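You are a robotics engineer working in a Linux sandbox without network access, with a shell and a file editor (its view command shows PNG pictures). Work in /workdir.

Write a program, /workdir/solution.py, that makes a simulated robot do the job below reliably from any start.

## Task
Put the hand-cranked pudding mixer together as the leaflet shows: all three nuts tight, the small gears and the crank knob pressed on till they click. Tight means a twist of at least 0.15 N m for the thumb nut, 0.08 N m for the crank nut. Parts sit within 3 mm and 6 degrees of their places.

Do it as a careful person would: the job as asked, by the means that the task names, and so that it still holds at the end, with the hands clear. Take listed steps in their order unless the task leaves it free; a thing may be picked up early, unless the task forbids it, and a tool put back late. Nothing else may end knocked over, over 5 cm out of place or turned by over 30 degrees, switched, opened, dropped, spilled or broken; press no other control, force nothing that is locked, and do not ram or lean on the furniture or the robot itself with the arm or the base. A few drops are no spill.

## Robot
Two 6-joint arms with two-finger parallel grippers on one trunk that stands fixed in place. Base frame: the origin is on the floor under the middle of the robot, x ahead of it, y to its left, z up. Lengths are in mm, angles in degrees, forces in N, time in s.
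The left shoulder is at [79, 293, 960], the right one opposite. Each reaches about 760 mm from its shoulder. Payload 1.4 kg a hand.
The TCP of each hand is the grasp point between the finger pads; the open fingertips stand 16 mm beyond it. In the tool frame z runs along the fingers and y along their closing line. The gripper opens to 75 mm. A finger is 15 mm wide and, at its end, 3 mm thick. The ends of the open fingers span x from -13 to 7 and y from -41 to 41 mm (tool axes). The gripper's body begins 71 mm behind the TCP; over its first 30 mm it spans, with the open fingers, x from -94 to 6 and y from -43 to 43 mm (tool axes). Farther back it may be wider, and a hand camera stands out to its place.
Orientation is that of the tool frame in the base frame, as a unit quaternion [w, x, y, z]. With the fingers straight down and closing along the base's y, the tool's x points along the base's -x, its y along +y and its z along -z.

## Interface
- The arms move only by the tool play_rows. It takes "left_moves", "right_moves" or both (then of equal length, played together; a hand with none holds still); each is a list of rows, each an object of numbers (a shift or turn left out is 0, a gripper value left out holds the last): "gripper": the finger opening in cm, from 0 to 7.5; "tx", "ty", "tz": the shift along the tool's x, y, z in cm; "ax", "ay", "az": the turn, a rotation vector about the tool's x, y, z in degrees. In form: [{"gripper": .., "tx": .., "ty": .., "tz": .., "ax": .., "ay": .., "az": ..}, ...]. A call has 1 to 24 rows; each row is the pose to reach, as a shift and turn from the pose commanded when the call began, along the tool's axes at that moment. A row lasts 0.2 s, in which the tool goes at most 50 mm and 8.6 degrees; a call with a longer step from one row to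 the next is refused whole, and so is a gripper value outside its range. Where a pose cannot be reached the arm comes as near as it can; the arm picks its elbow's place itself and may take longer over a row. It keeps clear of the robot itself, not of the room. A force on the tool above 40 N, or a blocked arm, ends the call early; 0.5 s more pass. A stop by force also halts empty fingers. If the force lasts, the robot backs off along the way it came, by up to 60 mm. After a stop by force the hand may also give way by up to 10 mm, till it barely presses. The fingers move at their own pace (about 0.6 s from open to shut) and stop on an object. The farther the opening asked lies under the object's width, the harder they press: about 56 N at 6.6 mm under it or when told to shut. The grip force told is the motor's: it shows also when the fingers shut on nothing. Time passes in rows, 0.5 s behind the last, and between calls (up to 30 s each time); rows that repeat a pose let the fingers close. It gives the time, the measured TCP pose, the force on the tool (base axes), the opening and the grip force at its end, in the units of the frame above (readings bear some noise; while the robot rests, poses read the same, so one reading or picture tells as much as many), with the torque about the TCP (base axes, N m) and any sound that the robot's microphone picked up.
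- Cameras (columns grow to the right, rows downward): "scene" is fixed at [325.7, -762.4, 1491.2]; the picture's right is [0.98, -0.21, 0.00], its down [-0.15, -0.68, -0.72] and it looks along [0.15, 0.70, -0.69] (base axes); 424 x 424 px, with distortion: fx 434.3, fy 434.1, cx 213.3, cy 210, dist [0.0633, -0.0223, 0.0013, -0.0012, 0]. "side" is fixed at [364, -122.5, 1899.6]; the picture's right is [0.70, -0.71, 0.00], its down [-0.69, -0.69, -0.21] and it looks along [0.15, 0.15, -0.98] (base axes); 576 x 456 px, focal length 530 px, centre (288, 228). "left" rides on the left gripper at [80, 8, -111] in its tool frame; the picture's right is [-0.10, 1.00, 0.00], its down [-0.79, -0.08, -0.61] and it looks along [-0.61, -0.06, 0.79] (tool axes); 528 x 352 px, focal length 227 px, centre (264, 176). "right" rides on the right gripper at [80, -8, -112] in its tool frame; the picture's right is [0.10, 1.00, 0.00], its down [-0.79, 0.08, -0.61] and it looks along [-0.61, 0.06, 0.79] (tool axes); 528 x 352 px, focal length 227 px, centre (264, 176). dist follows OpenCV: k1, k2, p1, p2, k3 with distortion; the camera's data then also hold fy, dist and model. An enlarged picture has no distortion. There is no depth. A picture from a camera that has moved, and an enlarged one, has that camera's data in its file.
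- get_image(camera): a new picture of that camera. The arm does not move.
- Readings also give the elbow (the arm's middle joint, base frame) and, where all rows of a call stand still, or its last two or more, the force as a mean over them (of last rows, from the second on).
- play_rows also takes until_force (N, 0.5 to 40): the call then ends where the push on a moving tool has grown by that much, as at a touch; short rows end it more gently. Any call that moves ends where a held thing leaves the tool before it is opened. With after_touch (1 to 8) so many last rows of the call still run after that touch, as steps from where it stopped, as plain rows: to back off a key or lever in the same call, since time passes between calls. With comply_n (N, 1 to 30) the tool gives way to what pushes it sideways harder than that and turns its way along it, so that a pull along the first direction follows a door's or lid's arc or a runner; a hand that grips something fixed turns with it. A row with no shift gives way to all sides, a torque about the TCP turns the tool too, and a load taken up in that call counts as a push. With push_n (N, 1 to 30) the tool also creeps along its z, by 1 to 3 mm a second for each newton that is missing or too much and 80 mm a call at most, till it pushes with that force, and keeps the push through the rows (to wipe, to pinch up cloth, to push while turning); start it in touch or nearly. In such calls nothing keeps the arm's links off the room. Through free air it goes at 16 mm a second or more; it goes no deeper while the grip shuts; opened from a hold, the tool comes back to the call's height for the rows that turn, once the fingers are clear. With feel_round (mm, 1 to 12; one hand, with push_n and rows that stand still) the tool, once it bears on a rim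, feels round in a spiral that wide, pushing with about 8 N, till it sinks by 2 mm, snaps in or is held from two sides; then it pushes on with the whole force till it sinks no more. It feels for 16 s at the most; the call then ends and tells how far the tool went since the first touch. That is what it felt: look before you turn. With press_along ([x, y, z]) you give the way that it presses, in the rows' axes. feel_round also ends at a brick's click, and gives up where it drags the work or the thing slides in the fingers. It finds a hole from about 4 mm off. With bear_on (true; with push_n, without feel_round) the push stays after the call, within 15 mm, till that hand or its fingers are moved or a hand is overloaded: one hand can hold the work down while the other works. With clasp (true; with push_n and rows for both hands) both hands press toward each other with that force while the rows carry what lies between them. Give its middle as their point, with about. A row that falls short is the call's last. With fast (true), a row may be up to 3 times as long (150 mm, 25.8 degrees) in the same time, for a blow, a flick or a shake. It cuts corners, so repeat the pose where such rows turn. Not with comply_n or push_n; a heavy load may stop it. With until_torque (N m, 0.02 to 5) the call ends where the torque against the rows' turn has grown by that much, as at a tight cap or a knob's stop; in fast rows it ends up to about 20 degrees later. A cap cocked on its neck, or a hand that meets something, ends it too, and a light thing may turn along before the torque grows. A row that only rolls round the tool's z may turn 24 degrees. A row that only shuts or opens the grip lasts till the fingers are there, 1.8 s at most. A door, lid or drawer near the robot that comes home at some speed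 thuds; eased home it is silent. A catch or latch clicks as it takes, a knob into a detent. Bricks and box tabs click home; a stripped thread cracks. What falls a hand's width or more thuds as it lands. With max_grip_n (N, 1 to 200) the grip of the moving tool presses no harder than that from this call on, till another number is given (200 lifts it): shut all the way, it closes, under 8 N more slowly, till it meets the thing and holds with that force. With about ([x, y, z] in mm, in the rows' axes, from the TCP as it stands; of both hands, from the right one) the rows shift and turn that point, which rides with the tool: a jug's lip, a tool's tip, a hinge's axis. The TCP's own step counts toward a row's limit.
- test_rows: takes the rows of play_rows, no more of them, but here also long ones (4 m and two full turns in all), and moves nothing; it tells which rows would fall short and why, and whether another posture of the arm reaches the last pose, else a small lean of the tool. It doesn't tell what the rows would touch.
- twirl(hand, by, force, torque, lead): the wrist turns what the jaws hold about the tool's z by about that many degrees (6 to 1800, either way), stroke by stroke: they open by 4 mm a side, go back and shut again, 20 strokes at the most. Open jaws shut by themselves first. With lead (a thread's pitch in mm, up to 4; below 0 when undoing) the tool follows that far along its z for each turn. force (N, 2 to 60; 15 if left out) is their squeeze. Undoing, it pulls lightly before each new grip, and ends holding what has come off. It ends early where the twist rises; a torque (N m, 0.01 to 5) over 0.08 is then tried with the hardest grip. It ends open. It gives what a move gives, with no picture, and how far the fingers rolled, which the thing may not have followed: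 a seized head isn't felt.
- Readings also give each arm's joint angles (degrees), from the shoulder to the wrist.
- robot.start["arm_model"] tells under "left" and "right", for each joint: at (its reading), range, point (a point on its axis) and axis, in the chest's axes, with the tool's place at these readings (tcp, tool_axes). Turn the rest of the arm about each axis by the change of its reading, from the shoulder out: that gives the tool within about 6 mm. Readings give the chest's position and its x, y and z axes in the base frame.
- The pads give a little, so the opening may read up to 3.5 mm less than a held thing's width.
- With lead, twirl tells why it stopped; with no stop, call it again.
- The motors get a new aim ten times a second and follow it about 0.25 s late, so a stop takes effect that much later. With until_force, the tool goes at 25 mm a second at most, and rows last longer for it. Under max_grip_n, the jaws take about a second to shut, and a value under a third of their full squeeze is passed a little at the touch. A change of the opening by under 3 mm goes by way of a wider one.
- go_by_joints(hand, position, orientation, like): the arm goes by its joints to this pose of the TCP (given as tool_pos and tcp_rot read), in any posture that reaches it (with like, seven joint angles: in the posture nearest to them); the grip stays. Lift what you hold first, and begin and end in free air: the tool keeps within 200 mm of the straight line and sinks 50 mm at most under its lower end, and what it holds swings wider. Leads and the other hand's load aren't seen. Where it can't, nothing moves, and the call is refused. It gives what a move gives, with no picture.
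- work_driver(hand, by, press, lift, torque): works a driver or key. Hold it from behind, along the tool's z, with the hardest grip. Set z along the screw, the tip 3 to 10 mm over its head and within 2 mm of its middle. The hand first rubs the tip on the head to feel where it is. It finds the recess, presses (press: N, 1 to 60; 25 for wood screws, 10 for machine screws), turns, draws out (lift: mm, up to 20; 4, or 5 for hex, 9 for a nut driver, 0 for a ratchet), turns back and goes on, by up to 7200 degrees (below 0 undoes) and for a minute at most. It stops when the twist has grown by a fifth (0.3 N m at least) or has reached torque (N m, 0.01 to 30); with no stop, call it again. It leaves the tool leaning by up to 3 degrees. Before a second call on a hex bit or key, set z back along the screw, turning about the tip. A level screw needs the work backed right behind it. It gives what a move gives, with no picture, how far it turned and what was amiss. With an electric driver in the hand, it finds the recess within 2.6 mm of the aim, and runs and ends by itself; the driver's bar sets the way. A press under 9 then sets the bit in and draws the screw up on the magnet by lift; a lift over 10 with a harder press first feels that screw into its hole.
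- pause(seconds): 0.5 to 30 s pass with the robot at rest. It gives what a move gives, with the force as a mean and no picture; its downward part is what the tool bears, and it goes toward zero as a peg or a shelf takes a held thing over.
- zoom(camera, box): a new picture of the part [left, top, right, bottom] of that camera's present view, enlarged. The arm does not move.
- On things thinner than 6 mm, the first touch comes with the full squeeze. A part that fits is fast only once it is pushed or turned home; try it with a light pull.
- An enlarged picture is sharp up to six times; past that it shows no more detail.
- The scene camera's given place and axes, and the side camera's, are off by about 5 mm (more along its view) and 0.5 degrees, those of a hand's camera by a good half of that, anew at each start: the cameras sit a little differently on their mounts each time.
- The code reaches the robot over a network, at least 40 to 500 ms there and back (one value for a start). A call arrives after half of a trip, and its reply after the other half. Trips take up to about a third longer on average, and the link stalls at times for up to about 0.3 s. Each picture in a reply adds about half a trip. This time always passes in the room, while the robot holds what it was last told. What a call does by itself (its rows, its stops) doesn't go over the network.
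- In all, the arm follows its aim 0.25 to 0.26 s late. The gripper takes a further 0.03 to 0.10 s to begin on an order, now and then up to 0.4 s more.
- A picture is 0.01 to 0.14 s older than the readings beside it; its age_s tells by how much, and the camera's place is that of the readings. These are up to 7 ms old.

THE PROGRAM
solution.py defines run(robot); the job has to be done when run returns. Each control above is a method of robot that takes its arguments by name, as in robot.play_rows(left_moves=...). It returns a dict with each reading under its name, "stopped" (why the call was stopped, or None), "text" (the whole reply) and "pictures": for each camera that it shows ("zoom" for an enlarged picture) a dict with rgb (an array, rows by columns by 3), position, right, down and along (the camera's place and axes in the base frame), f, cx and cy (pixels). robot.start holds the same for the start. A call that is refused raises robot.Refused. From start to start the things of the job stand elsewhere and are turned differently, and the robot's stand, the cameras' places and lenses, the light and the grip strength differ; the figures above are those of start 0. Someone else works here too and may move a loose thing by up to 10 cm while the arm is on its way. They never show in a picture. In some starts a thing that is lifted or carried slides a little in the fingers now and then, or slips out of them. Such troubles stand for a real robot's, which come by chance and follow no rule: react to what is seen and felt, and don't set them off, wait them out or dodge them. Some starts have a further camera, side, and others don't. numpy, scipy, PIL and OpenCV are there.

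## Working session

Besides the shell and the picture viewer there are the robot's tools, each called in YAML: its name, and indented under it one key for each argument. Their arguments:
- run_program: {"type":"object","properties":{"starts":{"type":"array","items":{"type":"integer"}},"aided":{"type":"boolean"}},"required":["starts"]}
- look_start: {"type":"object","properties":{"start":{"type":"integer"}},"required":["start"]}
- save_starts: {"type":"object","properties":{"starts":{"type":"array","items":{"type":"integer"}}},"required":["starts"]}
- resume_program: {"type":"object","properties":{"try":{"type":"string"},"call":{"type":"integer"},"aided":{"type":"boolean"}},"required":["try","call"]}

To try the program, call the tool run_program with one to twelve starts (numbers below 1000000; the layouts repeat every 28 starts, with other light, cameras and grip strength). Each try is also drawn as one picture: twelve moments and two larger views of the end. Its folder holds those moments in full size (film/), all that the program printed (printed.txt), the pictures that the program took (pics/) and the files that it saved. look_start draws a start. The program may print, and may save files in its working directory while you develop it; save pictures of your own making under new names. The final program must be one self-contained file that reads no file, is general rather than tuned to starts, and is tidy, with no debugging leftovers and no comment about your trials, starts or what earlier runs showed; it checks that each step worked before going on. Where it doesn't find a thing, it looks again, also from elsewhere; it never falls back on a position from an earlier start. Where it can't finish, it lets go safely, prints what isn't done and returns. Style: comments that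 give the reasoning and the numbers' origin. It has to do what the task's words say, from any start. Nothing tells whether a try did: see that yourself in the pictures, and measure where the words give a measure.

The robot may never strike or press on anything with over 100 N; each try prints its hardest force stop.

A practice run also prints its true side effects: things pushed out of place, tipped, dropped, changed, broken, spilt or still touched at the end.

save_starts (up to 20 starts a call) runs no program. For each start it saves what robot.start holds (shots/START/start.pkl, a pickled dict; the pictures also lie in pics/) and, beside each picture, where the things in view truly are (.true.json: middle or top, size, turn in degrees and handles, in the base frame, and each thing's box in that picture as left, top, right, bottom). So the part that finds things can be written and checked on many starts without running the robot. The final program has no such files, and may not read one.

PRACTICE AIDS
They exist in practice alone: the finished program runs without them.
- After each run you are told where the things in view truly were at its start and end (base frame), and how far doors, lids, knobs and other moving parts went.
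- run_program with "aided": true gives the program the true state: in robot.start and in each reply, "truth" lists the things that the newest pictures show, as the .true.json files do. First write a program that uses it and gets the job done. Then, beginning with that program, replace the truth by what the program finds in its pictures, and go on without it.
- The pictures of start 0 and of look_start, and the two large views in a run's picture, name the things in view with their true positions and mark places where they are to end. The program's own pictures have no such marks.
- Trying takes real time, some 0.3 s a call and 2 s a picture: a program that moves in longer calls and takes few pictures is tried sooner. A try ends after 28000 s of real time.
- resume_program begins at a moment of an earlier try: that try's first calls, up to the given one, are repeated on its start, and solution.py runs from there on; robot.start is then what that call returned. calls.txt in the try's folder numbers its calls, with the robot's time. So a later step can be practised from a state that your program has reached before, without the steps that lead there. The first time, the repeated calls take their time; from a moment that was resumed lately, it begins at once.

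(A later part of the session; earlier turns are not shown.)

```bash
cd /workdir; for d in runs/016*; do echo $d; sed -n '/STATE cal/,$p' $d/debug.txt | cut -c1-200; done
```

```text
runs/016_start2
== STATE cal call 53
WORKPLACE 2.3 [543. 105. 720.] [403.  60. 720.] -90 ['small gear', 'crank knob']
ASIDE small gear [369.  72. 720.] left 0 0 0.8 [420. 220. 720.] -73
look small gear 0.74 [ 0.24 -0.78  0.29 -0.06  0.44  0.22]
down [-0.18  1.19  1.31  0.05 -0.1   0.15]
look small gear 0.7 [ 0.13  0.75  0.1   0.13 -0.27  0.16]
shut [-0.32  0.45  0.91  0.05 -0.1   0.15] 21.9 57.3
held 0.65 [-0.52 -0.11  0.08  0.64  0.4   0.23] 21.9
put [ 0.07 -0.04 -0.42 -0.04  0.1  -0.09] [1.  0.7 6.6]
look small gear 0.76 [ 0.08 -0.51  0.67  0.1   0.14  0.05]
ASIDE crank knob [377. 152. 720.] left 0 0 1.0 [440. 340. 724.] -40
look crank knob 0.7 [-0.77  0.46  0.61 -0.08  0.07 -0.  ]
down [-0.09 -0.21  0.33 -0.3  -0.27 -0.14]
look crank knob 0.68 [-0.3  -0.77  0.22 -0.09  0.06 -0.  ]
shut [ 0.05 -0.15 -1.16  0.02 -0.1  -0.3 ] 22.1 56.8
held 0.68 [-0.82  0.13  0.44 -0.22  0.24  0.24] 22.1
put [ 0.83 -0.18 -0.13 -0.07 -0.27 -0.02] [ 1.2 -0.4  4.9]
look crank knob 0.76 [ 0.06 -0.32  0.96 -0.07  0.09 -0.  ]
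mixer 0.75 [ 0.88 -0.17  1.83  0.11 -0.31  0.05] 721.8
rim 3.1 [ 0.51 -0.1   1.83 -0.23 -0.22  0.3 ]
slid 3.1 [ 5.4 -2.6  0.5] [10.72  0.9   1.77  0.63 -2.11 -0.92]
mixer 0.79 [ 5.2  -2.69 -1.8   0.   -0.1  -3.66] 721.8
== STATE slid call 99
FETCH beater [ 316. -320.  724.] right 0 0.5
look beater 0.75 [ 3.66 -3.17 -1.94  0.1  -0.06  0.78]
down [ 0.23 -0.72  0.48 -0.09  0.28  0.21]
look beater 0.74 [ 0.03  0.34  0.39  0.   -0.07  0.06]
shut [ 0.03 -1.05 -0.28  0.14  0.25  0.09] 6.6 57.0
held 0.73 [-0.41  0.52 -0.24 -0.29 -0.07 -0.14] 6.6
held 0.7 [ 0.03 -0.36 -0.09  0.26 -0.02  0.1 ] 6.6
mixer 0.6 [ 0.06 -0.23 -2.27  0.13  0.04  0.13] 719.5
align [-1.22  0.56  1.06 -0.23  0.34 -0.27] [-0.31 -0.28  0.56 -0.   -0.13  0.11]
held 0.69 [ 0.03  0.02 -0.04 -0.02 -0.01  0.  ] 6.6
mixer 0.6 [ 1.26 -0.61  0.99  0.05 -0.13 -0.14] 720.5
align [-3.12 -1.47 -3.87 -0.38  0.42 -0.28] [-0.49 -0.17 -0.31 -0.15  0.06 -0.11]
align [-1.2  -0.68 -0.04 -0.31  0.28 -0.34] [-0.64 -0.21 -0.33 -0.22  0.12 -0.19]
== STATE beater0_aligned call 119
  lower 14 [ 0.32  0.23 15.11  0.27 -0.11 -0.08] [1.4 0.9 1. ]
  lower -3 [ 0.88  0.22 -1.68  0.32 -0.01 -0.08] [-2.4 -0.7  1.1]
mixer 0.61 [-1.09  0.46  0.25 -0.07  0.12 -0.03] 720.8
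look beater 0.76 [ 0.9  -0.45 -1.38 -0.06 -0.06 -0.01]
true [([117.8, 202.0, 52.0], 36, 0, [720.0, 824.0]), ([36.1, 0.1, 59.0], -74, 0, [727.0, 831.0])]
== STATE beater0 call 125
FETCH beater [610. -76. 720.] right 30 2.6
look beater 0.77 [ 2.82  0.97 -1.51  0.14 -0.23  0.35]
down [ 0.31 -0.07  0.53 -0.1  -0.11 -0.02]
look beater 0.78 [ 0.15  0.13  0.8   0.01 -0.07 -0.02]
shut [-0.25 -0.9  -2.76  0.04 -0.09 -0.11] 6.6 57.5
held 0.79 [-0.8   0.45 -0.31 -0.34 -0.19 -0.07] 6.6
held 0.72 [ 0.13 -0.2  -0.07  0.18  0.12  0.01] 6.6
mixer 0.71 [ 0.35  0.1  -1.04  0.14  0.11 -0.04] 719.7
align [-1.18  0.14 -0.95 -0.51  0.07 -0.18] [-1.77 -1.26 -0.54 -0.35  0.26 -0.28]
held 0.7 [ 0.   -0.14 -0.04  0.13 -0.04 -0.03] 6.6
mixer 0.72 [-0.43  0.28 -0.24 -0.02  0.03  0.04] 719.5
align [ 1.21 -0.1   0.7  -0.15 -0.3  -0.05] [-0.97 -1.03 -0.49 -0.42  0.18 -0.31]
align [ 0.54 -0.46  0.55 -0.09 -0.05  0.04] [-0.82 -1.1  -0.34 -0.44  0.16 -0.3 ]
== STATE beater1_aligned call 144
  lower 14 [ 1.51  0.48 15.63  0.27 -0.27  0.11] [1.2 2.8 0.5]
  lower -3 [ 1.52  0.75 -1.19  0.22 -0.17  0.12] [-3.1 -3.5  1.6]
mixer 0.66 [ 0.03  0.92  1.47  0.01 -0.14  0.03] 721.0
look beater 0.75 [ 0.48  1.31 -0.96  0.17 -0.03  0.34]
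true [([-36.1, -0.1, 59.0], 76, 0, [727.0, 831.0]), ([36.1, 0.1, 59.0], -74, 0, [727.0, 831.0])]
== STATE beater1 call 150
FETCH bridge [376. 434. 724.] left 0 0.2
look bridge 0.76 [-3.79 -0.88  1.17 -0.   -0.66  0.51]
down [ 0.32  0.74 -0.71  0.01  0.31 -0.04]
look bridge 0.76 [-0.19  0.5  -0.18  0.    0.38  0.05]
shut [ 0.1   0.23 -1.44 -0.15  0.11 -0.09] 7.0 57.1
held 0.79 [-0.38 -0.02 -0.26 -0.11 -0.37  0.13] 7.0
held 0.72 [-0.07 -0.06  0.05  0.13 -0.18 -0.01] 7.0
mixer 0.62 [-0.95 -0.59  1.11 -0.19  0.19  3.74] 722.1
align [ 0.11  1.63 -2.17 -0.03 -0.11 -3.87] [-0.    0.23 -0.25  0.09  0.14 -0.17]
held 0.72 [ 0.01 -0.01  0.01  0.03  0.   -0.02] 7.0
mixer 0.58 [-0.42 -0.66 -0.41 -0.05  0.08 -3.86] 721.7
align [ 0.98 -0.08  2.17 -0.07 -0.35  3.85] [ 0.22 -0.01  0.5   0.09 -0.04 -0.21]
align [-0.39 -0.21 -1.59  0.06  0.08  0.21] [ 0.14 -0.09  0.1   0.1  -0.02 -0.16]
== STATE bridge_aligned call 171
  lower 16 [-0.66 -0.04 15.2  -0.09 -0.    0.1 ] [ 3.1 -2.  -1.6]
  lower -3 [ 0.27 -0.04 -0.6  -0.07 -0.36  0.1 ] [ 3.4 -2.2  4.5]
mixer 0.65 [ 0.45  0.64  0.2   0.02 -0.29  0.19] 721.9
look bridge 0.64 [ 0.21  0.08 -0.2  -0.3  -0.78 -0.02]
true [([0.0, 0.0, 117.0], 0, 0, [810.0, 864.0])]
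== STATE bridge call 177
runs/016_start7
== STATE cal call 53
WORKPLACE 4.8 [631.  45. 720.] [401.  60. 720.] -94 ['beater', 'thumb nut', 'crank nut']
ASIDE crank nut [412. 156. 720.] left 0 0 1.3 [400. 220. 720.] -41
look crank nut 0.56 [ 1.87  1.08 -2.07  0.32  0.31  0.  ]
down [ 0.03  0.12  0.47 -0.15 -0.23 -0.37]
look crank nut 0.67 [-1.14 -1.88  0.56 -0.24  0.12  0.  ]
down [ 0.87  1.21 -0.1  -0.15 -0.23 -0.03]
shut [ 1.16  0.62 -0.3  -0.15 -0.23 -0.14] 22.8 53.1
held 0.56 [-1.92 -0.47  1.95  1.2  -1.39 -0.01] 22.8
put [-0.06 -1.14 -1.93 -0.06  0.04 -0.18] [1.1 0.3 0. ]
look crank nut 0.62 [-1.93  0.9  -1.32  0.45  0.25 -0.  ]
ASIDE thumb nut [413.  21. 720.] left 0 0 3.0 [540. 280. 724.] 170
look thumb nut 0.65 [-1.18  0.66 -1.52  0.46 -0.57 -0.  ]
down [0.13 0.65 1.01 0.34 0.22 0.18]
look thumb nut 0.54 [ 0.12  0.38  0.39 -0.09  0.27  0.  ]
shut [-0.38  0.18  0.22  0.34  0.39  0.1 ] 26.8 53.0
held 0.6 [-2.11 -0.28  0.8   1.25 -0.64  0.01] 26.8
put [-0.11  0.37 -1.69 -0.05  0.22  0.1 ] [3.2 0.4 3.3]
look thumb nut 0.64 [-0.99  0.01 -0.69  0.25  0.46  0.  ]
ASIDE beater [482.  66. 720.] right 20 0 9.0 [ 480. -160.  724.] 94
look beater 0.73 [ 1.82  0.23  0.11  0.22 -0.26  0.07]
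down [ 0.39 -1.52 -1.99  0.17 -0.   -0.06]
look beater 0.75 [ 0.58 -0.28  0.34  0.02 -0.07 -0.02]
down [ 1.66  0.5   2.79  0.45 -0.52 -0.03]
down [ 0.08  1.68  3.3   0.24 -0.33  0.03]
shut [ 0.18  1.58  3.5   0.25 -0.35  0.07] 6.7 52.6
held 0.75 [ 1.62  0.87  0.2  -0.45  0.    0.43] 6.7
put [ 0.64  0.22 -0.95 -0.09  0.09  0.03] [-1.7 -0.6  2.7]
look beater 0.77 [ 0.62  0.83 -0.08  0.08 -0.33  0.27]
mixer 0.75 [-1.05 -0.69 -0.09 -0.03 -0.1  -0.2 ] 719.9
rim 3.6 [-0.07  1.   -2.23 -0.16 -0.06  0.18]
slid 3.6 [ 3.4 -2.   0.9] [ 2.86 -3.08  0.9  -0.01 -0.48 -0.31]
mixer 0.73 [ 0.23 -1.44 -0.88 -0.01 -0.1  -0.28] 719.9
== STATE slid call 121
FETCH beater [ 481. -159.  724.] right 0 0.4
look beater 0.7 [-1.17 -2.43 -0.98 -0.22  0.25 -0.17]
down [ 0.36  0.73  2.56 -0.02 -0.04 -0.3 ]
look beater 0.69 [ 0.29 -0.42  0.22 -0.02 -0.07 -0.04]
down [-0.61 -0.56 -2.85  0.1  -0.02  0.04]
down [ 0.46  0.05  0.34  0.12 -0.13  0.04]
shut [ 1.35  0.25  0.72  0.16 -0.35  0.04] 6.7 53.0
held 0.69 [-0.1   0.46 -0.46 -0.3   0.03  0.27] 6.7
held 0.69 [ 0.01 -0.14 -0.01  0.11  0.01 -0.09] 6.7
mixer 0.7 [ 1.61 -2.56  0.45  0.03  0.06  0.12] 720.4
align [-1.45  2.53 -0.36  0.28 -0.14  0.13] [-0.47  0.32  2.31  0.05 -0.07 -0.39]
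held 0.69 [-0.   -0.01 -0.01  0.01 -0.01 -0.03] 6.7
mixer 0.68 [ 0.81 -0.34  0.54 -0.02 -0.03 -0.05] 720.9
align [ 0.3  -3.24 -2.34 -0.04  0.18 -0.09] [-0.27  0.12  1.29  0.05 -0.06 -0.39]
align [-0.56 -1.43 -0.7  -0.12  0.2  -0.03] [-0.31 -0.18  1.11  0.03 -0.01 -0.4 ]
== STATE beater0_aligned call 145
  lower 14 [ 0.11 -0.63 17.56  0.04  0.01  0.13] [1.9 2.9 8.6]
STUCK
== STATE beater0_stuck call 146
```

```bash
cd /workdir; ls; wc -l src/*.py dev/*.py; ls runs | tail -30
```

```text
dev
pics
runs
shots
solution.py
src
start0
    84 src/10_math.py
   166 src/20_shape.py
    51 src/25_hand.py
   221 src/27_parts.py
   229 src/30_view.py
    78 src/40_kin.py
   229 src/50_arm.py
   122 src/60_room.py
   148 src/65_plan.py
   182 src/70_sight.py
   243 src/80_hands.py
    34 src/85_mixer.py
    14 dev/armfit.py
    78 dev/ba.py
    54 dev/base0.py
    11 dev/build.py
    34 dev/collect.py
    16 dev/e1.py
    17 dev/e2.py
    12 dev/finger0.py
    20 dev/fitpart.py
    20 dev/kin0.py
    25 dev/layouts.py
    20 dev/lib.py
    13 dev/mont.py
    12 dev/offline.py
    29 dev/orb.py
    33 dev/probe1.py
    18 dev/shapes0.py
    61 dev/shapes1.py
    33 dev/state.py
    25 dev/tap.py
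    12 dev/truth.py
  2344 total
002_start0
003_start0
004_start0
005_start2
006_start10
006_start15
006_start2
006_start5
006_start8
006_start9
007_start10
007_start2
008_start2
008_start5
009_start0
009_start13
009_start15
009_start2
010_start0
010_start15
011_start0
012_start2
012_start5
013_start5
014_start5
015_start5
016_start2
016_start7
```

```bash
cd /workdir; cat src/00* src/10* src/20* src/25* 2>/dev/null
```

```text
import copy
import functools
import math

import cv2
import numpy as np
from scipy.optimize import least_squares
from scipy.spatial import ConvexHull
from scipy.spatial.transform import Rotation

# ======================================================================================
# Poses: 4 x 4 matrices, mm and degrees
# ======================================================================================

UP = np.array([0.0, 0.0, 1.0])


def rot(vector):
    """Rotation matrix of a rotation vector in degrees."""
    return cv2.Rodrigues(np.radians(np.asarray(vector, float)))[0]


def rot_vector(R):
    return np.degrees(Rotation.from_matrix(R[:3, :3]).as_rotvec())


def pose(place=(0, 0, 0), R=None):
    T = np.eye(4)
    T[:3, 3] = place
    if R is not None:
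        T[:3, :3] = R
    return T


def upright(place, yaw=0.0):
    return pose(place, rot([0, 0, yaw]))


def inv(T):
    return pose(-T[:3, :3].T @ T[:3, 3], T[:3, :3].T)


def apply(T, points):
    return np.asarray(points, float) @ T[:3, :3].T + T[:3, 3]


def shifted(T, shift):
    return pose(T[:3, 3] + shift, T[:3, :3])


def nudged(T, step):
    """T shifted by step[:3] and turned about its own origin by step[3:] (outer axes)."""
    return pose(T[:3, 3] + step[:3], rot(step[3:]) @ T[:3, :3])


def gap(A, B):
    """The step for which nudged(B, step) is A."""
    return np.r_[A[:3, 3] - B[:3, 3], rot_vector(A[:3, :3] @ B[:3, :3].T)]


def yaw_of(T):
    return math.degrees(math.atan2(T[1, 0], T[0, 0]))


def lean_of(T):
    return math.degrees(math.acos(np.clip(T[2, 2], -1, 1)))


def wrap(angle, period=360.0):
    return (angle + period / 2) % period - period / 2


def heading(angle):
    return np.array([math.cos(math.radians(angle)), math.sin(math.radians(angle)), 0.0])


def norm(vector):
    return float(np.linalg.norm(vector))


def unit(vectors):
    return vectors / (np.linalg.norm(vectors, axis=-1, keepdims=True) + 1e-12)


# ======================================================================================
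# Shapes: the edges that a thing shows, and the convex solids with which it hides edges
# ======================================================================================

def ring(radius, count=24, at=(0, 0), start=0.0):
    angles = np.radians(start) + np.arange(count) * 2 * math.pi / count
    return np.c_[np.cos(angles), np.sin(angles)] * radius + at


def cog(count, *corners):
    """Outline with `count` teeth, each made of corners (radius, degrees from the tooth's middle)."""
    return np.array([radius * heading(k * 360 / count + angle)[:2] for k in range(count) for radius, angle in corners])


def box(x0, x1, y0, y1):
    return np.array([[x0, y0], [x1, y0], [x1, y1], [x0, y1]], float)


def at_height(outline, z):
    return np.c_[outline, np.full(len(outline), z)]


class Shape:
    """Origin: the middle of the foot; z up. `pitch` is the spacing of the edge samples."""

    SKIN = 0.25     # solids are shrunk by this, so that they don't hide their own edges

    def __init__(self, pitch=1.0):
        self.pitch = pitch
        self.points, self.tangents, self.weights = np.zeros((0, 3)), np.zeros((0, 3)), np.zeros(0)
        self.rods = []          # round bodies: their outline depends on the view
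        self.shoulders = []     # rounded top edges: likewise
        self.solids = []        # (planes, middle, radius)
        self.hulls = []         # the corners of each convex piece that the hand must keep clear of
        self.corners = np.zeros((0, 3))

    def _add(self, points, tangents, weight):
        self.points = np.r_[self.points, points]
        self.tangents = np.r_[self.tangents, np.broadcast_to(unit(tangents), points.shape)]
        self.weights = np.r_[self.weights, np.full(len(points), weight)]

    def _steps(self, length, least=1, pitch=None):
        count = max(least, round(length / (pitch or self.pitch)))
        return (np.arange(count)[:, None] + 0.5) / count

    def line(self, a, b, weight=1.0):
        a, b = np.array(a, float), np.array(b, float)
        self._add(a + self._steps(norm(b - a)) * (b - a), b - a, weight)

    def loop(self, outline, z, weight=1.0):
        corners = at_height(outline, z)
        for a, b in zip(corners, np.roll(corners, -1, 0)):
            self.line(a, b, weight)

    def circle(self, radius, z, at=(0, 0), weight=1.0, arc=(0, 360)):
        span = math.radians(arc[1] - arc[0])
        angles = math.radians(arc[0]) + span * self._steps(span * radius, 16)[:, 0]
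        c, s = np.cos(angles), np.sin(angles)
        self._add(at_height(np.c_[c, s] * radius + at, z), np.c_[-s, c, 0 * c], weight)

    def solid(self, corners):
        planes = np.unique(ConvexHull(corners).equations.round(5), axis=0)
        planes[:, 3] += self.SKIN
        middle = (corners.min(0) + corners.max(0)) / 2
        self.solids.append((planes, middle, np.linalg.norm(corners - middle, axis=1).max()))
        self.bulk(corners)

    def bulk(self, corners):
        """A convex piece that is in the hand's way, but hides nothing."""
        self.hulls.append(corners)
        self.corners = np.r_[self.corners, corners]

    def prism(self, outline, z0, z1, top=1.0, foot=0.5, side=0.5, filled=True):
        """An outline drawn upward; the numbers weigh its edges (0 leaves them out)."""
        for z, weight in ((z1, top), (z0, foot)):
            if weight:
                self.loop(outline, z, weight)
        for corner in outline if side else ():
            self.line([*corner, z0], [*corner, z1], side)
        if filled:
            self.solid(np.r_[at_height(outline, z0), at_height(outline, z1)])

    def cone(self, r0, z0, r1, z1, at=(0, 0), top=1.0, foot=0.5, side=1.0, filled=True):
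        for radius, z, weight in ((r1, z1, top), (r0, z0, foot)):
            if weight:
                self.circle(radius, z, at, weight)
        if side:
            self.rod([*at, z0], r0, [*at, z1], r1, side)
        if filled:
            count = 32 if r0 > 10 else 16
            self.solid(np.r_[at_height(ring(r0, count, at), z0), at_height(ring(r1, count, at), z1)])

    def rod(self, a, ra, b, rb, weight=1.0):
        self.rods.append((np.array(a, float), ra, np.array(b, float), rb, weight))

    def shoulder(self, radius, z, rounding, at=(0, 0)):
        """The rounded edge of an upright round body with its top at z."""
        self.shoulders.append((np.array([*at, z - rounding]), radius - rounding, rounding))
        self.cone(radius, z - rounding, radius - 0.6 * rounding, z, at, top=0, foot=0, side=0)

    def edges(self, eye):
        """Points, tangents and weights of all edges as seen from `eye` (own frame)."""
        points, tangents, weights = [self.points], [self.tangents], [self.weights]
        for a, ra, b, rb, weight in self.rods:
            length = norm(b - a)
            axis = (b - a) / length
            along = (eye - a) @ axis
            toward = eye - a - along * axis
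            cosine = (ra + (rb - ra) * along / length) / (norm(toward) + 1e-9)
            if abs(cosine) > 0.95:      # seen end-on, it has no straight outline
                continue
            toward = unit(toward)
            steps = self._steps(length, 3)
            for sine in np.array([1, -1]) * math.sqrt(1 - cosine ** 2):
                out = cosine * toward + sine * np.cross(axis, toward)
                p, q = a + ra * out, b + rb * out
                points.append(p + steps * (q - p))
                tangents.append(np.tile(unit(q - p), (len(steps), 1)))
                weights.append(np.full(len(steps), weight))
        for middle, radius, rounding in self.shoulders:
            sight = unit(middle - eye)
            angles = math.atan2(sight[1], sight[0]) + (self._steps(3 * (radius + rounding), 8) - 0.5) * math.pi
            out = np.c_[np.cos(angles), np.sin(angles), 0 * angles]
            normals = unit(abs(sight[2]) * out + (out @ sight)[:, None] * UP)      # at right angles to the sight
            points.append(middle + radius * out + rounding * normals)
            tangents.append(np.cross(normals, sight))
            weights.append(np.ones(len(out)))
        return np.concatenate(points), unit(np.concatenate(tangents)), np.concatenate(weights)

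    def hides(self, eye, points, grow=0.0):
        """Which of the points lie behind or in the solids, seen from `eye` (own frame)."""
        hidden = np.zeros(len(points), bool)
        rays = points - eye
        lengths = np.linalg.norm(rays, axis=1)
        for planes, middle, radius in self.solids:
            nearest = np.clip(rays @ (middle - eye) / lengths ** 2, 0, 1)
            miss = np.linalg.norm(rays * nearest[:, None] - (middle - eye), axis=1)
            near = np.flatnonzero(~hidden & (miss < radius + 2 * grow))
            if len(near):
                rate = rays[near] @ planes[:, :3].T + 1e-9
                cross = (grow - planes[:, 3] - planes[:, :3] @ eye) / rate
                enter = np.where(rate < 0, cross, 0).max(1)
                leave = np.where(rate > 0, cross, 1).min(1)
                hidden[near] = np.maximum(enter, 0) < np.minimum(leave, 1)
        return hidden


class Group:
    """Several (shape, pose) members that are fitted as one."""

    pitch = 1.5

    def __init__(self, members):
        self.members = members

    def edges(self, eye):
        parts = []
        for shape, T in self.members:
            points, tangents, weights = shape.edges(apply(inv(T), eye))
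            parts.append((apply(T, points), tangents @ T[:3, :3].T, weights))
        return tuple(map(np.concatenate, zip(*parts)))

    def hides(self, eye, points, grow=0.0):
        return np.any([shape.hides(apply(inv(T), eye), apply(inv(T), points), grow) for shape, T in self.members], 0)


def finger_shape(opening, edges=True):
    """Both fingers and the gripper's body in the tool frame, as measured in the hand cameras."""
    shape = Shape()
    # (z, thickness) of a finger's outer edge on the camera's side; (z, x) of its far edge.
    outer = ((14.5, 2.97), (8, 4.11), (0, 5.49), (-8, 6.86), (-13, 7.93), (-30, 14.92), (-47, 21.91))
    far = ((14, -3.7), (8, -10.8), (2, -17.7), (-4, -22.7), (-10, -27.7), (-18, -34.2), (-26, -40.5),
           (-34, -47.6))
    for side in (-1, 1):
        def at(x, out, z):
            return [x, side * (opening / 2 + out), z]

        if edges:
            front = [at(5.8 + 0.0106 * (16 - z), thick, z) for z, thick in outer]
            back = [at(x, 0.045 * (16 - z) - 0.39, z) for z, x in far]
            for chain in (front, back) if opening > 35 else (front,):
                for a, b in zip(chain, chain[1:]):
                    shape.line(a, b)
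            shape.line(at(5.3, 0.6, 16), at(5.3, 1.8, 16), 6)
        else:
            cuts = [[at(x, out, z) for x, out in ((6.3, -0.3), (6.3, thick), (end, inner), (end, inner + 3))]
                    for z, thick, end, inner in ((16.3, 2.8, -3, -0.3), (0, 5.6, -20, 0), (-12, 7.7, -30, 0.5),
                                                 (-50, 23.5, -62, 2), (-70, 24, -90, 2))]
            for a, b in zip(cuts, cuts[1:]):
                shape.solid(np.array(a + b))
    if not edges:
        shape.prism(box(-94, 2, -45, 45), -180, -66, top=0, foot=0, side=0)
    return shape


def lattice(low, high, pitch):
    """Points on the faces of a box."""
    axes = [np.linspace(a, b, max(2, math.ceil((b - a) / pitch) + 1)) for a, b in zip(low, high)]
    points = np.stack(np.meshgrid(*axes), -1).reshape(-1, 3)
    return points[((points == low) | (points == high)).any(1)]


@functools.lru_cache(None)
def hand_points(opening, side):
    """Points all over a hand (tool frame), to be kept clear of things."""
    parts = []
    for z in np.r_[16:-30:-3.5, -30:-75:-8]:
        far = np.interp(-z, [-16, -2, 18, 34, 55, 70], [-3, -18, -34, -48, -75, -92])
        thick = np.interp(-z, [-16, 13, 47, 70], [2.8, 8, 22, 24])
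        for x in np.linspace(far, 6.3, math.ceil((6.3 - far) / (4 if z > -30 else 9)) + 1):
            parts += [[[x, way * (opening / 2 + out), z] for out in (0, thick / 2, thick) for way in (-1, 1)]]
    parts += [lattice([-94, -48, -101], [6, 48, -71], 10), lattice([-100, -32, -200], [-12, 32, -101], 14),
              lattice([-12, -5, -128], [80, 5, -117], 8) + [0, 4 * side, 0],      # the camera's stalk
              lattice([-12, -12, -24], [12, 12, 0], 6) @ rot([0, -37.6, 0]).T + [80, 8 * side, -112]]
    return np.concatenate(parts)
```

```bash
cd /workdir; cat src/27*; cat src/40*
```

```text
# ======================================================================================
# The parts, measured in close pictures (mm). Each stands on z = 0; x is its long axis.
# ======================================================================================

TABLE = 720.0       # height of the table's top; the calibration ties each arm to it
# How far from the mixer's middle the studs, the beaters, the cover's pins and the crank's pin are.
STUD, SOCKET, PIN, THROW = 111.0, 36.0, 65.0, 50.3


def bowl_shape():
    shape = Shape(2.5)
    shape.cone(77.9, 6.4, 95.5, 90, filled=False)
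    shape.circle(91.8, 90)
    shape.circle(74.3, 7.2)
    rings = [at_height(ring(radius, 32), z) for radius, z in ((77.9, 6.4), (95.5, 90), (75.8, 7.2), (92.8, 90))]
    for k in range(32):
        shape.solid(np.concatenate([points[[k - 1, k]] for points in rings]))
    shape.prism(ring(76, 32), 0, 7.2, top=0, foot=0, side=0)
    shape.pitch = 1.2
    for way in (-1, 1):
        socket, stud = (way * SOCKET, 0), (way * STUD, 0)
        shape.cone(8.9, 7.2, 8.9, 27.1, socket, foot=0.3)
        shape.circle(5.6, 27.1, socket)
        shape.prism(box(way * 93.6, way * 125.7, -18.8, 18.8), 82.1, 89.3, top=0, foot=0, side=0)
        for z in (82.1, 89.3):
            shape.line([way * 125.7, -17, z], [way * 125.7, 17, z], 0.5)
            for y in (-18.8, 18.8):
                shape.line([way * 95.6, y, z], [way * 123.7, y, z], 0.5)
        shape.cone(3.8, 89.3, 3.8, 111, stud, top=0, foot=0)
        shape.circle(2.9, 112, stud, 0.5)
    return shape


def small_gear_shape():
    shape = Shape(0.7)
    teeth = cog(12, (10.9, -12), (13.45, -4), (13.45, 4), (10.9, 12))
    shape.prism(teeth, 0, 12, foot=0.3, side=0, filled=False)
    shape.cone(10.9, 0, 10.9, 12, top=0, foot=0, side=0)
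    for tooth in teeth.reshape(12, 4, 2):
        shape.prism(tooth, 0, 12, top=0, foot=0, side=0)
        for corner in tooth[1:3]:
            shape.line([*corner, 0], [*corner, 12], 0.2)
    shape.cone(7.8, 12, 7.8, 16.2, top=0.3)
    shape.shoulder(7.8, 17, 0.8)
    return shape


def large_gear_shape():
    shape = Shape(0.9)
    teeth = cog(24, (23, 1.5), (25.5, 5.5), (25.5, 9.5), (23, 13.5))
    shape.prism(teeth, 0, 12, foot=0.3, side=0, filled=False)
    shape.cone(23.7, 0, 23.7, 12, top=0, foot=0, side=0)
    shape.rod([0, 0, 0], 25.4, [0, 0, 12], 25.4)
    shape.cone(10, 12, 10, 24.5, top=0.5, foot=1)
    shape.prism(ring(9.3, 6, start=30), 24.5, 32.7, side=1)
    shape.loop(ring(7.85, 6, start=30), 34)
    shape.circle(4.2, 34, weight=2)
    return shape


def nut_shape(radius, height, bore):
    shape = Shape(0.7)
    shape.cone(radius, 3, radius, height, foot=0.7)
    shape.circle(bore, height, weight=2)
    shape.cone(0.7 * radius, 0, 0.7 * radius, 3, top=0, foot=0, side=0)
    return shape


def knob_shape():
    shape = Shape(0.7)
    shape.cone(9, 0, 9, 15, top=0, foot=1)
    shape.cone(9, 15, 12, 22, top=0.5)
    shape.cone(12, 22, 12, 31.2, top=0, foot=0)
    shape.shoulder(12, 36, 4.8)
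    return shape


def beater_shape():
    shape = Shape(1.2)
    shape.cone(4, 0, 4, 88, top=0)
    shape.cone(3, 90, 3, 101.3, top=0, foot=0)
    shape.cone(3, 101.3, 1.5, 104, foot=0)
    for k in range(4):
        bends = [out * heading(45 + 90 * k) + z * UP
                 for out, z in ((4, 23.4), (25.1, 27.9), (28.2, 47.6), (16.2, 65.9), (4, 70.9))]
        for a, b in zip(bends, bends[1:]):
            shape.rod(a, 1.35, b, 1.35, 0.6)
    shape.bulk(np.r_[at_height(ring(29), 26), at_height(ring(29), 50)])
    shape.bulk(np.r_[at_height(ring(22), 50), at_height(ring(22), 70)])
    return shape


def bridge_shape():
    shape = Shape(1.5)
    shape.prism(box(-126, 126, -28, 28), 0, 8)
    shape.pitch = 0.8
    for way in (-1, 1):
        shape.circle(4.3, 8, (way * STUD, 0))
        shape.circle(4.2, 8, (way * SOCKET, 0))
        shape.cone(2.9, 8, 2.9, 20, (way * PIN, 0), top=0.5, foot=0.3, side=0.5)
    shape.cone(4, 8, 4, 42.5, top=0.3, foot=0.3, side=0.6)
    shape.cone(3, 42.5, 3, 53.5, top=0.6, foot=0)
    return shape


def cover_shape():
    shape = Shape(1.2)
    shape.prism(box(-55.6, 55.6, -29.5, 29.5), 0, 23)
    shape.circle(10.8, 23)
    for way in (-1, 1):
        shape.prism(box(way * 55.6, way * 73, -9, 9), 0, 4.6)
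        shape.circle(3.75, 4.6, (way * PIN, 0))
    return shape


def crank_shape():
    shape = Shape(0.8)
    shape.cone(14.6, 0, 14.6, 8.5, top=0)
    shape.circle(14.6, 8.5, arc=(32, 328))
    shape.loop(ring(9.65, 6, start=30), 8.5, 1.5)
    shape.prism(box(12.5, 59, -7.5, 7.5), 0, 7.8, top=0, foot=0, side=0)
    for z, weight in ((7.8, 1), (0, 0.5)):
        corners = at_height(box(12.5, 59, -7.5, 7.5), z)
        for a, b in zip(corners, corners[1:]):
            shape.line(a, b, weight)
    shape.cone(4, 7.8, 4, 21.5, (THROW, 0), top=0)
    shape.circle(3.1, 22.8, (THROW, 0))
    return shape


def lid_shape():
    """Its origin is the middle of its arc, which comes to lie over the middle of the bowl."""
    def segment(radius, y, count):
        angles = np.linspace(math.asin(y / radius), math.pi - math.asin(y / radius), count)
        return np.c_[np.cos(angles), np.sin(angles)] * radius

    shape = Shape(1.5)
    shape.prism(segment(98.2, 30.3, 33), 5.5, 8.1, side=0)
    shape.prism(segment(91, 33.4, 17), 0, 5.5, top=0, side=0)
    shape.pitch = 0.8
    shape.cone(7.8, 8.1, 7.8, 17.3, (0, 60), top=0, foot=1)
    shape.cone(9.8, 17.3, 9.8, 25, (0, 60), top=0, foot=1)
    shape.shoulder(9.8, 27.8, 2.8, (0, 60))
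    return shape


def tray_shape(holders=()):
    def outline(inset):
        return np.concatenate([ring(13 - inset, 16, (x * 124.5, y * 137), 90 * k)[:5]
                               for k, (x, y) in enumerate(((1, 1), (-1, 1), (-1, -1), (1, -1)))])

    shape = Shape(4)
    outer, inner = outline(0), outline(6)
    shape.prism(outer, 0, 11, foot=1, side=0, filled=False)
    shape.loop(inner, 11, 0.5)
    shape.prism(inner, 0, 4, top=0, foot=0, side=0)
    for k in range(len(outer)):
        shape.bulk(np.r_[at_height(outer[[k - 1, k]], 12), at_height(inner[[k - 1, k]], 12)])
    shape.pitch = 1
    for at in holders:
        shape.cone(9, 4, 9, 24, at)
        shape.circle(5.4, 24, at)
    return shape


def evenly(outline, pitch):
    """Points along a closed outline, at most `pitch` apart."""
    return np.concatenate([np.linspace(a, b, math.ceil(norm(b - a) / pitch), endpoint=False)
                           for a, b in zip(outline, np.roll(outline, -1, 0))])


def underside(corners):
    """A grid of points all over the foot of a convex piece."""
    outline = cv2.convexHull(corners[:, :2].astype(np.float32))
    xs, ys = (np.arange(low + 2, high, 8.0) for low, high in zip(corners.min(0)[:2], corners.max(0)[:2]))
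    inside = [(x, y) for x in xs for y in ys if cv2.pointPolygonTest(outline, (x, y), False) > 0]
    return at_height(np.reshape(inside, (-1, 2)), corners[:, 2].min())


ANY = range(0, 360, 15)
ALONG = (0, 180)


class Kind:
    """A kind of thing, and how it is held.

    period: the turn after which it looks the same (0 if round); spins: those after which it fits
    the same; handles: for each, the lowest point that the fingertips reach on the upright line
    through it, its width, and the hand's headings that fit. All but the first are makeshifts."""

    def __init__(self, name, shape, count=1, period=360, spins=ANY, handles=()):
        self.name, self.shape, self.count, self.period = name, shape, count, period
        self.spins, self.handles = spins, handles
        self.height = shape.corners[:, 2].max()
        self.rim = at_height(evenly(cv2.convexHull(shape.corners[:, :2].astype(np.float32))[:, 0], 12), 0)
        self.points = np.concatenate([shape.corners] + [underside(corners) for corners in shape.hulls])


BOWL = Kind("bowl", bowl_shape(), period=180)
LID_TRAY = Kind("lid tray", tray_shape(), period=180)
GEAR_TRAY = Kind("gear tray", tray_shape([(-10, 92.5), (82.5, 92.5)]))
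BEATER = Kind("beater", beater_shape(), 2, 90, ANY, [((0, 0, 77), 8, ANY)])
BRIDGE = Kind("bridge", bridge_shape(), 1, 180, ALONG, [((0, 0, 24), 8, ANY)])
THUMB_NUT = Kind("thumb nut", nut_shape(14.25, 15, 4.3), 2, 0, ANY, [((0, 0, 3.5), 28, ANY), ((0, 0, 9.2), 28, ANY)])
SMALL_GEAR = Kind("small gear", small_gear_shape(), 2, 30, ANY, [((0, 0, 3), 23, ANY), ((0, 0, 7), 23, ANY)])
LARGE_GEAR = Kind("large gear", large_gear_shape(), 1, 60, range(0, 360, 60), [((0, 0, 15), 20, ANY)])
COVER = Kind("cover", cover_shape(), 1, 180, ALONG, [((0, 0, 8), 59, ALONG), ((0, 0, 14), 59, ALONG),
                                                     ((30, 0, 14), 59, ALONG), ((-30, 0, 14), 59, ALONG)])
CRANK = Kind("crank arm", crank_shape(), 1, 360, ALONG, [((0, 0, 2.5), 29, (-15, 0, 15, 165, 180, 195)),
                                                         ((THROW, 0, 13.5), 8, ANY)])
CRANK_NUT = Kind("crank nut", nut_shape(12.2, 13, 3.3), 1, 0, ANY, [((0, 0, 3.5), 24, ANY), ((0, 0, 9.2), 24, ANY)])
KNOB = Kind("crank knob", knob_shape(), 1, 0, ANY, [((0, 0, 19), 24, ANY)])
LID = Kind("splash lid", lid_shape(), 2, 360, (0,), [((0, 60, 13), 20, ANY)])
PARTS = (BEATER, BRIDGE, THUMB_NUT, SMALL_GEAR, LARGE_GEAR, COVER, CRANK, CRANK_NUT, KNOB, LID)


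class Thing:
    def __init__(self, kind, T):
        self.kind, self.shape, self.T = kind, kind.shape, T


# ======================================================================================
# The arm's geometry
# ======================================================================================

DOWN = np.diag([-1.0, 1.0, -1.0])


def facing(yaw, tilt=0.0):
    """Tool axes: fingers down, camera behind them as seen along `yaw`, tipped forward by `tilt`."""
    return rot([0, 0, yaw]) @ rot([0, -tilt, 0]) @ DOWN


class Linkage:
    """Kinematics of one arm. Joints: base yaw, three pitches, wrist yaw and roll, with the
    signs of the right arm; the lengths are those of robot.start["arm_model"]."""

    UPPER, FORE, BEND = 264.0, math.hypot(245, 60), math.degrees(math.atan2(60, 245))
    HUB, WRIST, HAND, ASIDE = 20.0, 74.0, 166.3, 44.0
    # The joints' ranges; the elbow is kept from quite straight, where it could not be steered.
    LOW, HIGH = np.array([-148, -88, 19, -88, 2, -118.0]), np.array([148, 118, 175, 88, 178, 118.0])
    # The kg of each link that each joint bears: guesses, since the calibration scales the sag.
    BORNE = np.triu(np.tile([1.4, 1.0, 0.45, 0.4, 0.7], (6, 1)), -1)

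    def __init__(self, base):
        self.base = np.array(base, float)

    def chain(self, q):
        """The tool's pose, and a point on each joint's axis with that axis."""
        out, side = heading(q[0]), heading(q[0] + 90)

        def pitched(angle):
            return math.sin(math.radians(angle)) * out + math.cos(math.radians(angle)) * UP

        shoulder = self.base + self.HUB * out
        elbow = shoulder + self.UPPER * pitched(q[1])
        wrist = elbow + self.FORE * pitched(q[1] + q[2] - self.BEND)
        neck, across = pitched(q[1:4].sum()), pitched(q[1:4].sum() + 90)
        z = math.sin(math.radians(q[4])) * neck - math.cos(math.radians(q[4])) * side
        x = math.cos(math.radians(q[5])) * across + math.sin(math.radians(q[5])) * np.cross(z, across)
        knuckle = wrist + self.WRIST * neck
        T = pose(knuckle + self.HAND * z + self.ASIDE * x, np.c_[x, np.cross(z, x), z])
        return T, np.array([self.base, shoulder, elbow, wrist, knuckle, knuckle]), \
            np.array([UP, side, side, side, -across, z])

    def allows(self, q, spare):
        return bool((q > self.LOW + spare).all() and (q < self.HIGH - spare).all())

    def joints(self, T, nearest=False):
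        """Joint angles for a tool pose; beyond the stretched arm None, or the nearest."""
        x, z = T[:3, 0], T[:3, 2]
        knuckle = T[:3, 3] - self.HAND * z - self.ASIDE * x - self.base
        yaw = math.degrees(math.atan2(knuckle[1], knuckle[0]))
        out, side = heading(yaw), heading(yaw + 90)
        neck = unit(z - (z @ side) * side)
        pitch = math.degrees(math.atan2(neck @ out, neck[2])) % 360
        across = np.cross(side, neck)
        wrist = knuckle - self.WRIST * neck - self.HUB * out
        cosine = (wrist @ wrist - self.UPPER ** 2 - self.FORE ** 2) / (2 * self.UPPER * self.FORE)
        if abs(cosine) > 1 and not nearest:
            return None
        cosine = np.clip(cosine, -1, 1)
        bend = math.acos(cosine)
        shoulder = math.degrees(math.atan2(wrist @ out, wrist[2])
                                - math.atan2(self.FORE * math.sin(bend), self.UPPER + self.FORE * cosine))
        elbow = math.degrees(bend) + self.BEND
        return np.array([yaw, shoulder, elbow, pitch - shoulder - elbow,
                         math.degrees(math.acos(np.clip(-z @ side, -1, 1))),
                         math.degrees(math.atan2(x @ np.cross(z, across), x @ across))])

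    def weight(self, q):
        """Gravity's torque on each joint in N m."""
        T, points, axes = self.chain(q)
        places = [(points[1] + points[2]) / 2, (points[2] + points[3]) / 2, points[4],
                  points[5] + 35 * axes[5], apply(T, [-self.ASIDE, 0, -95])]
        moments = self.BORNE @ places - self.BORNE.sum(1)[:, None] * points
        return 0.00981 * (moments[:, 0] * axes[:, 1] - moments[:, 1] * axes[:, 0])
```

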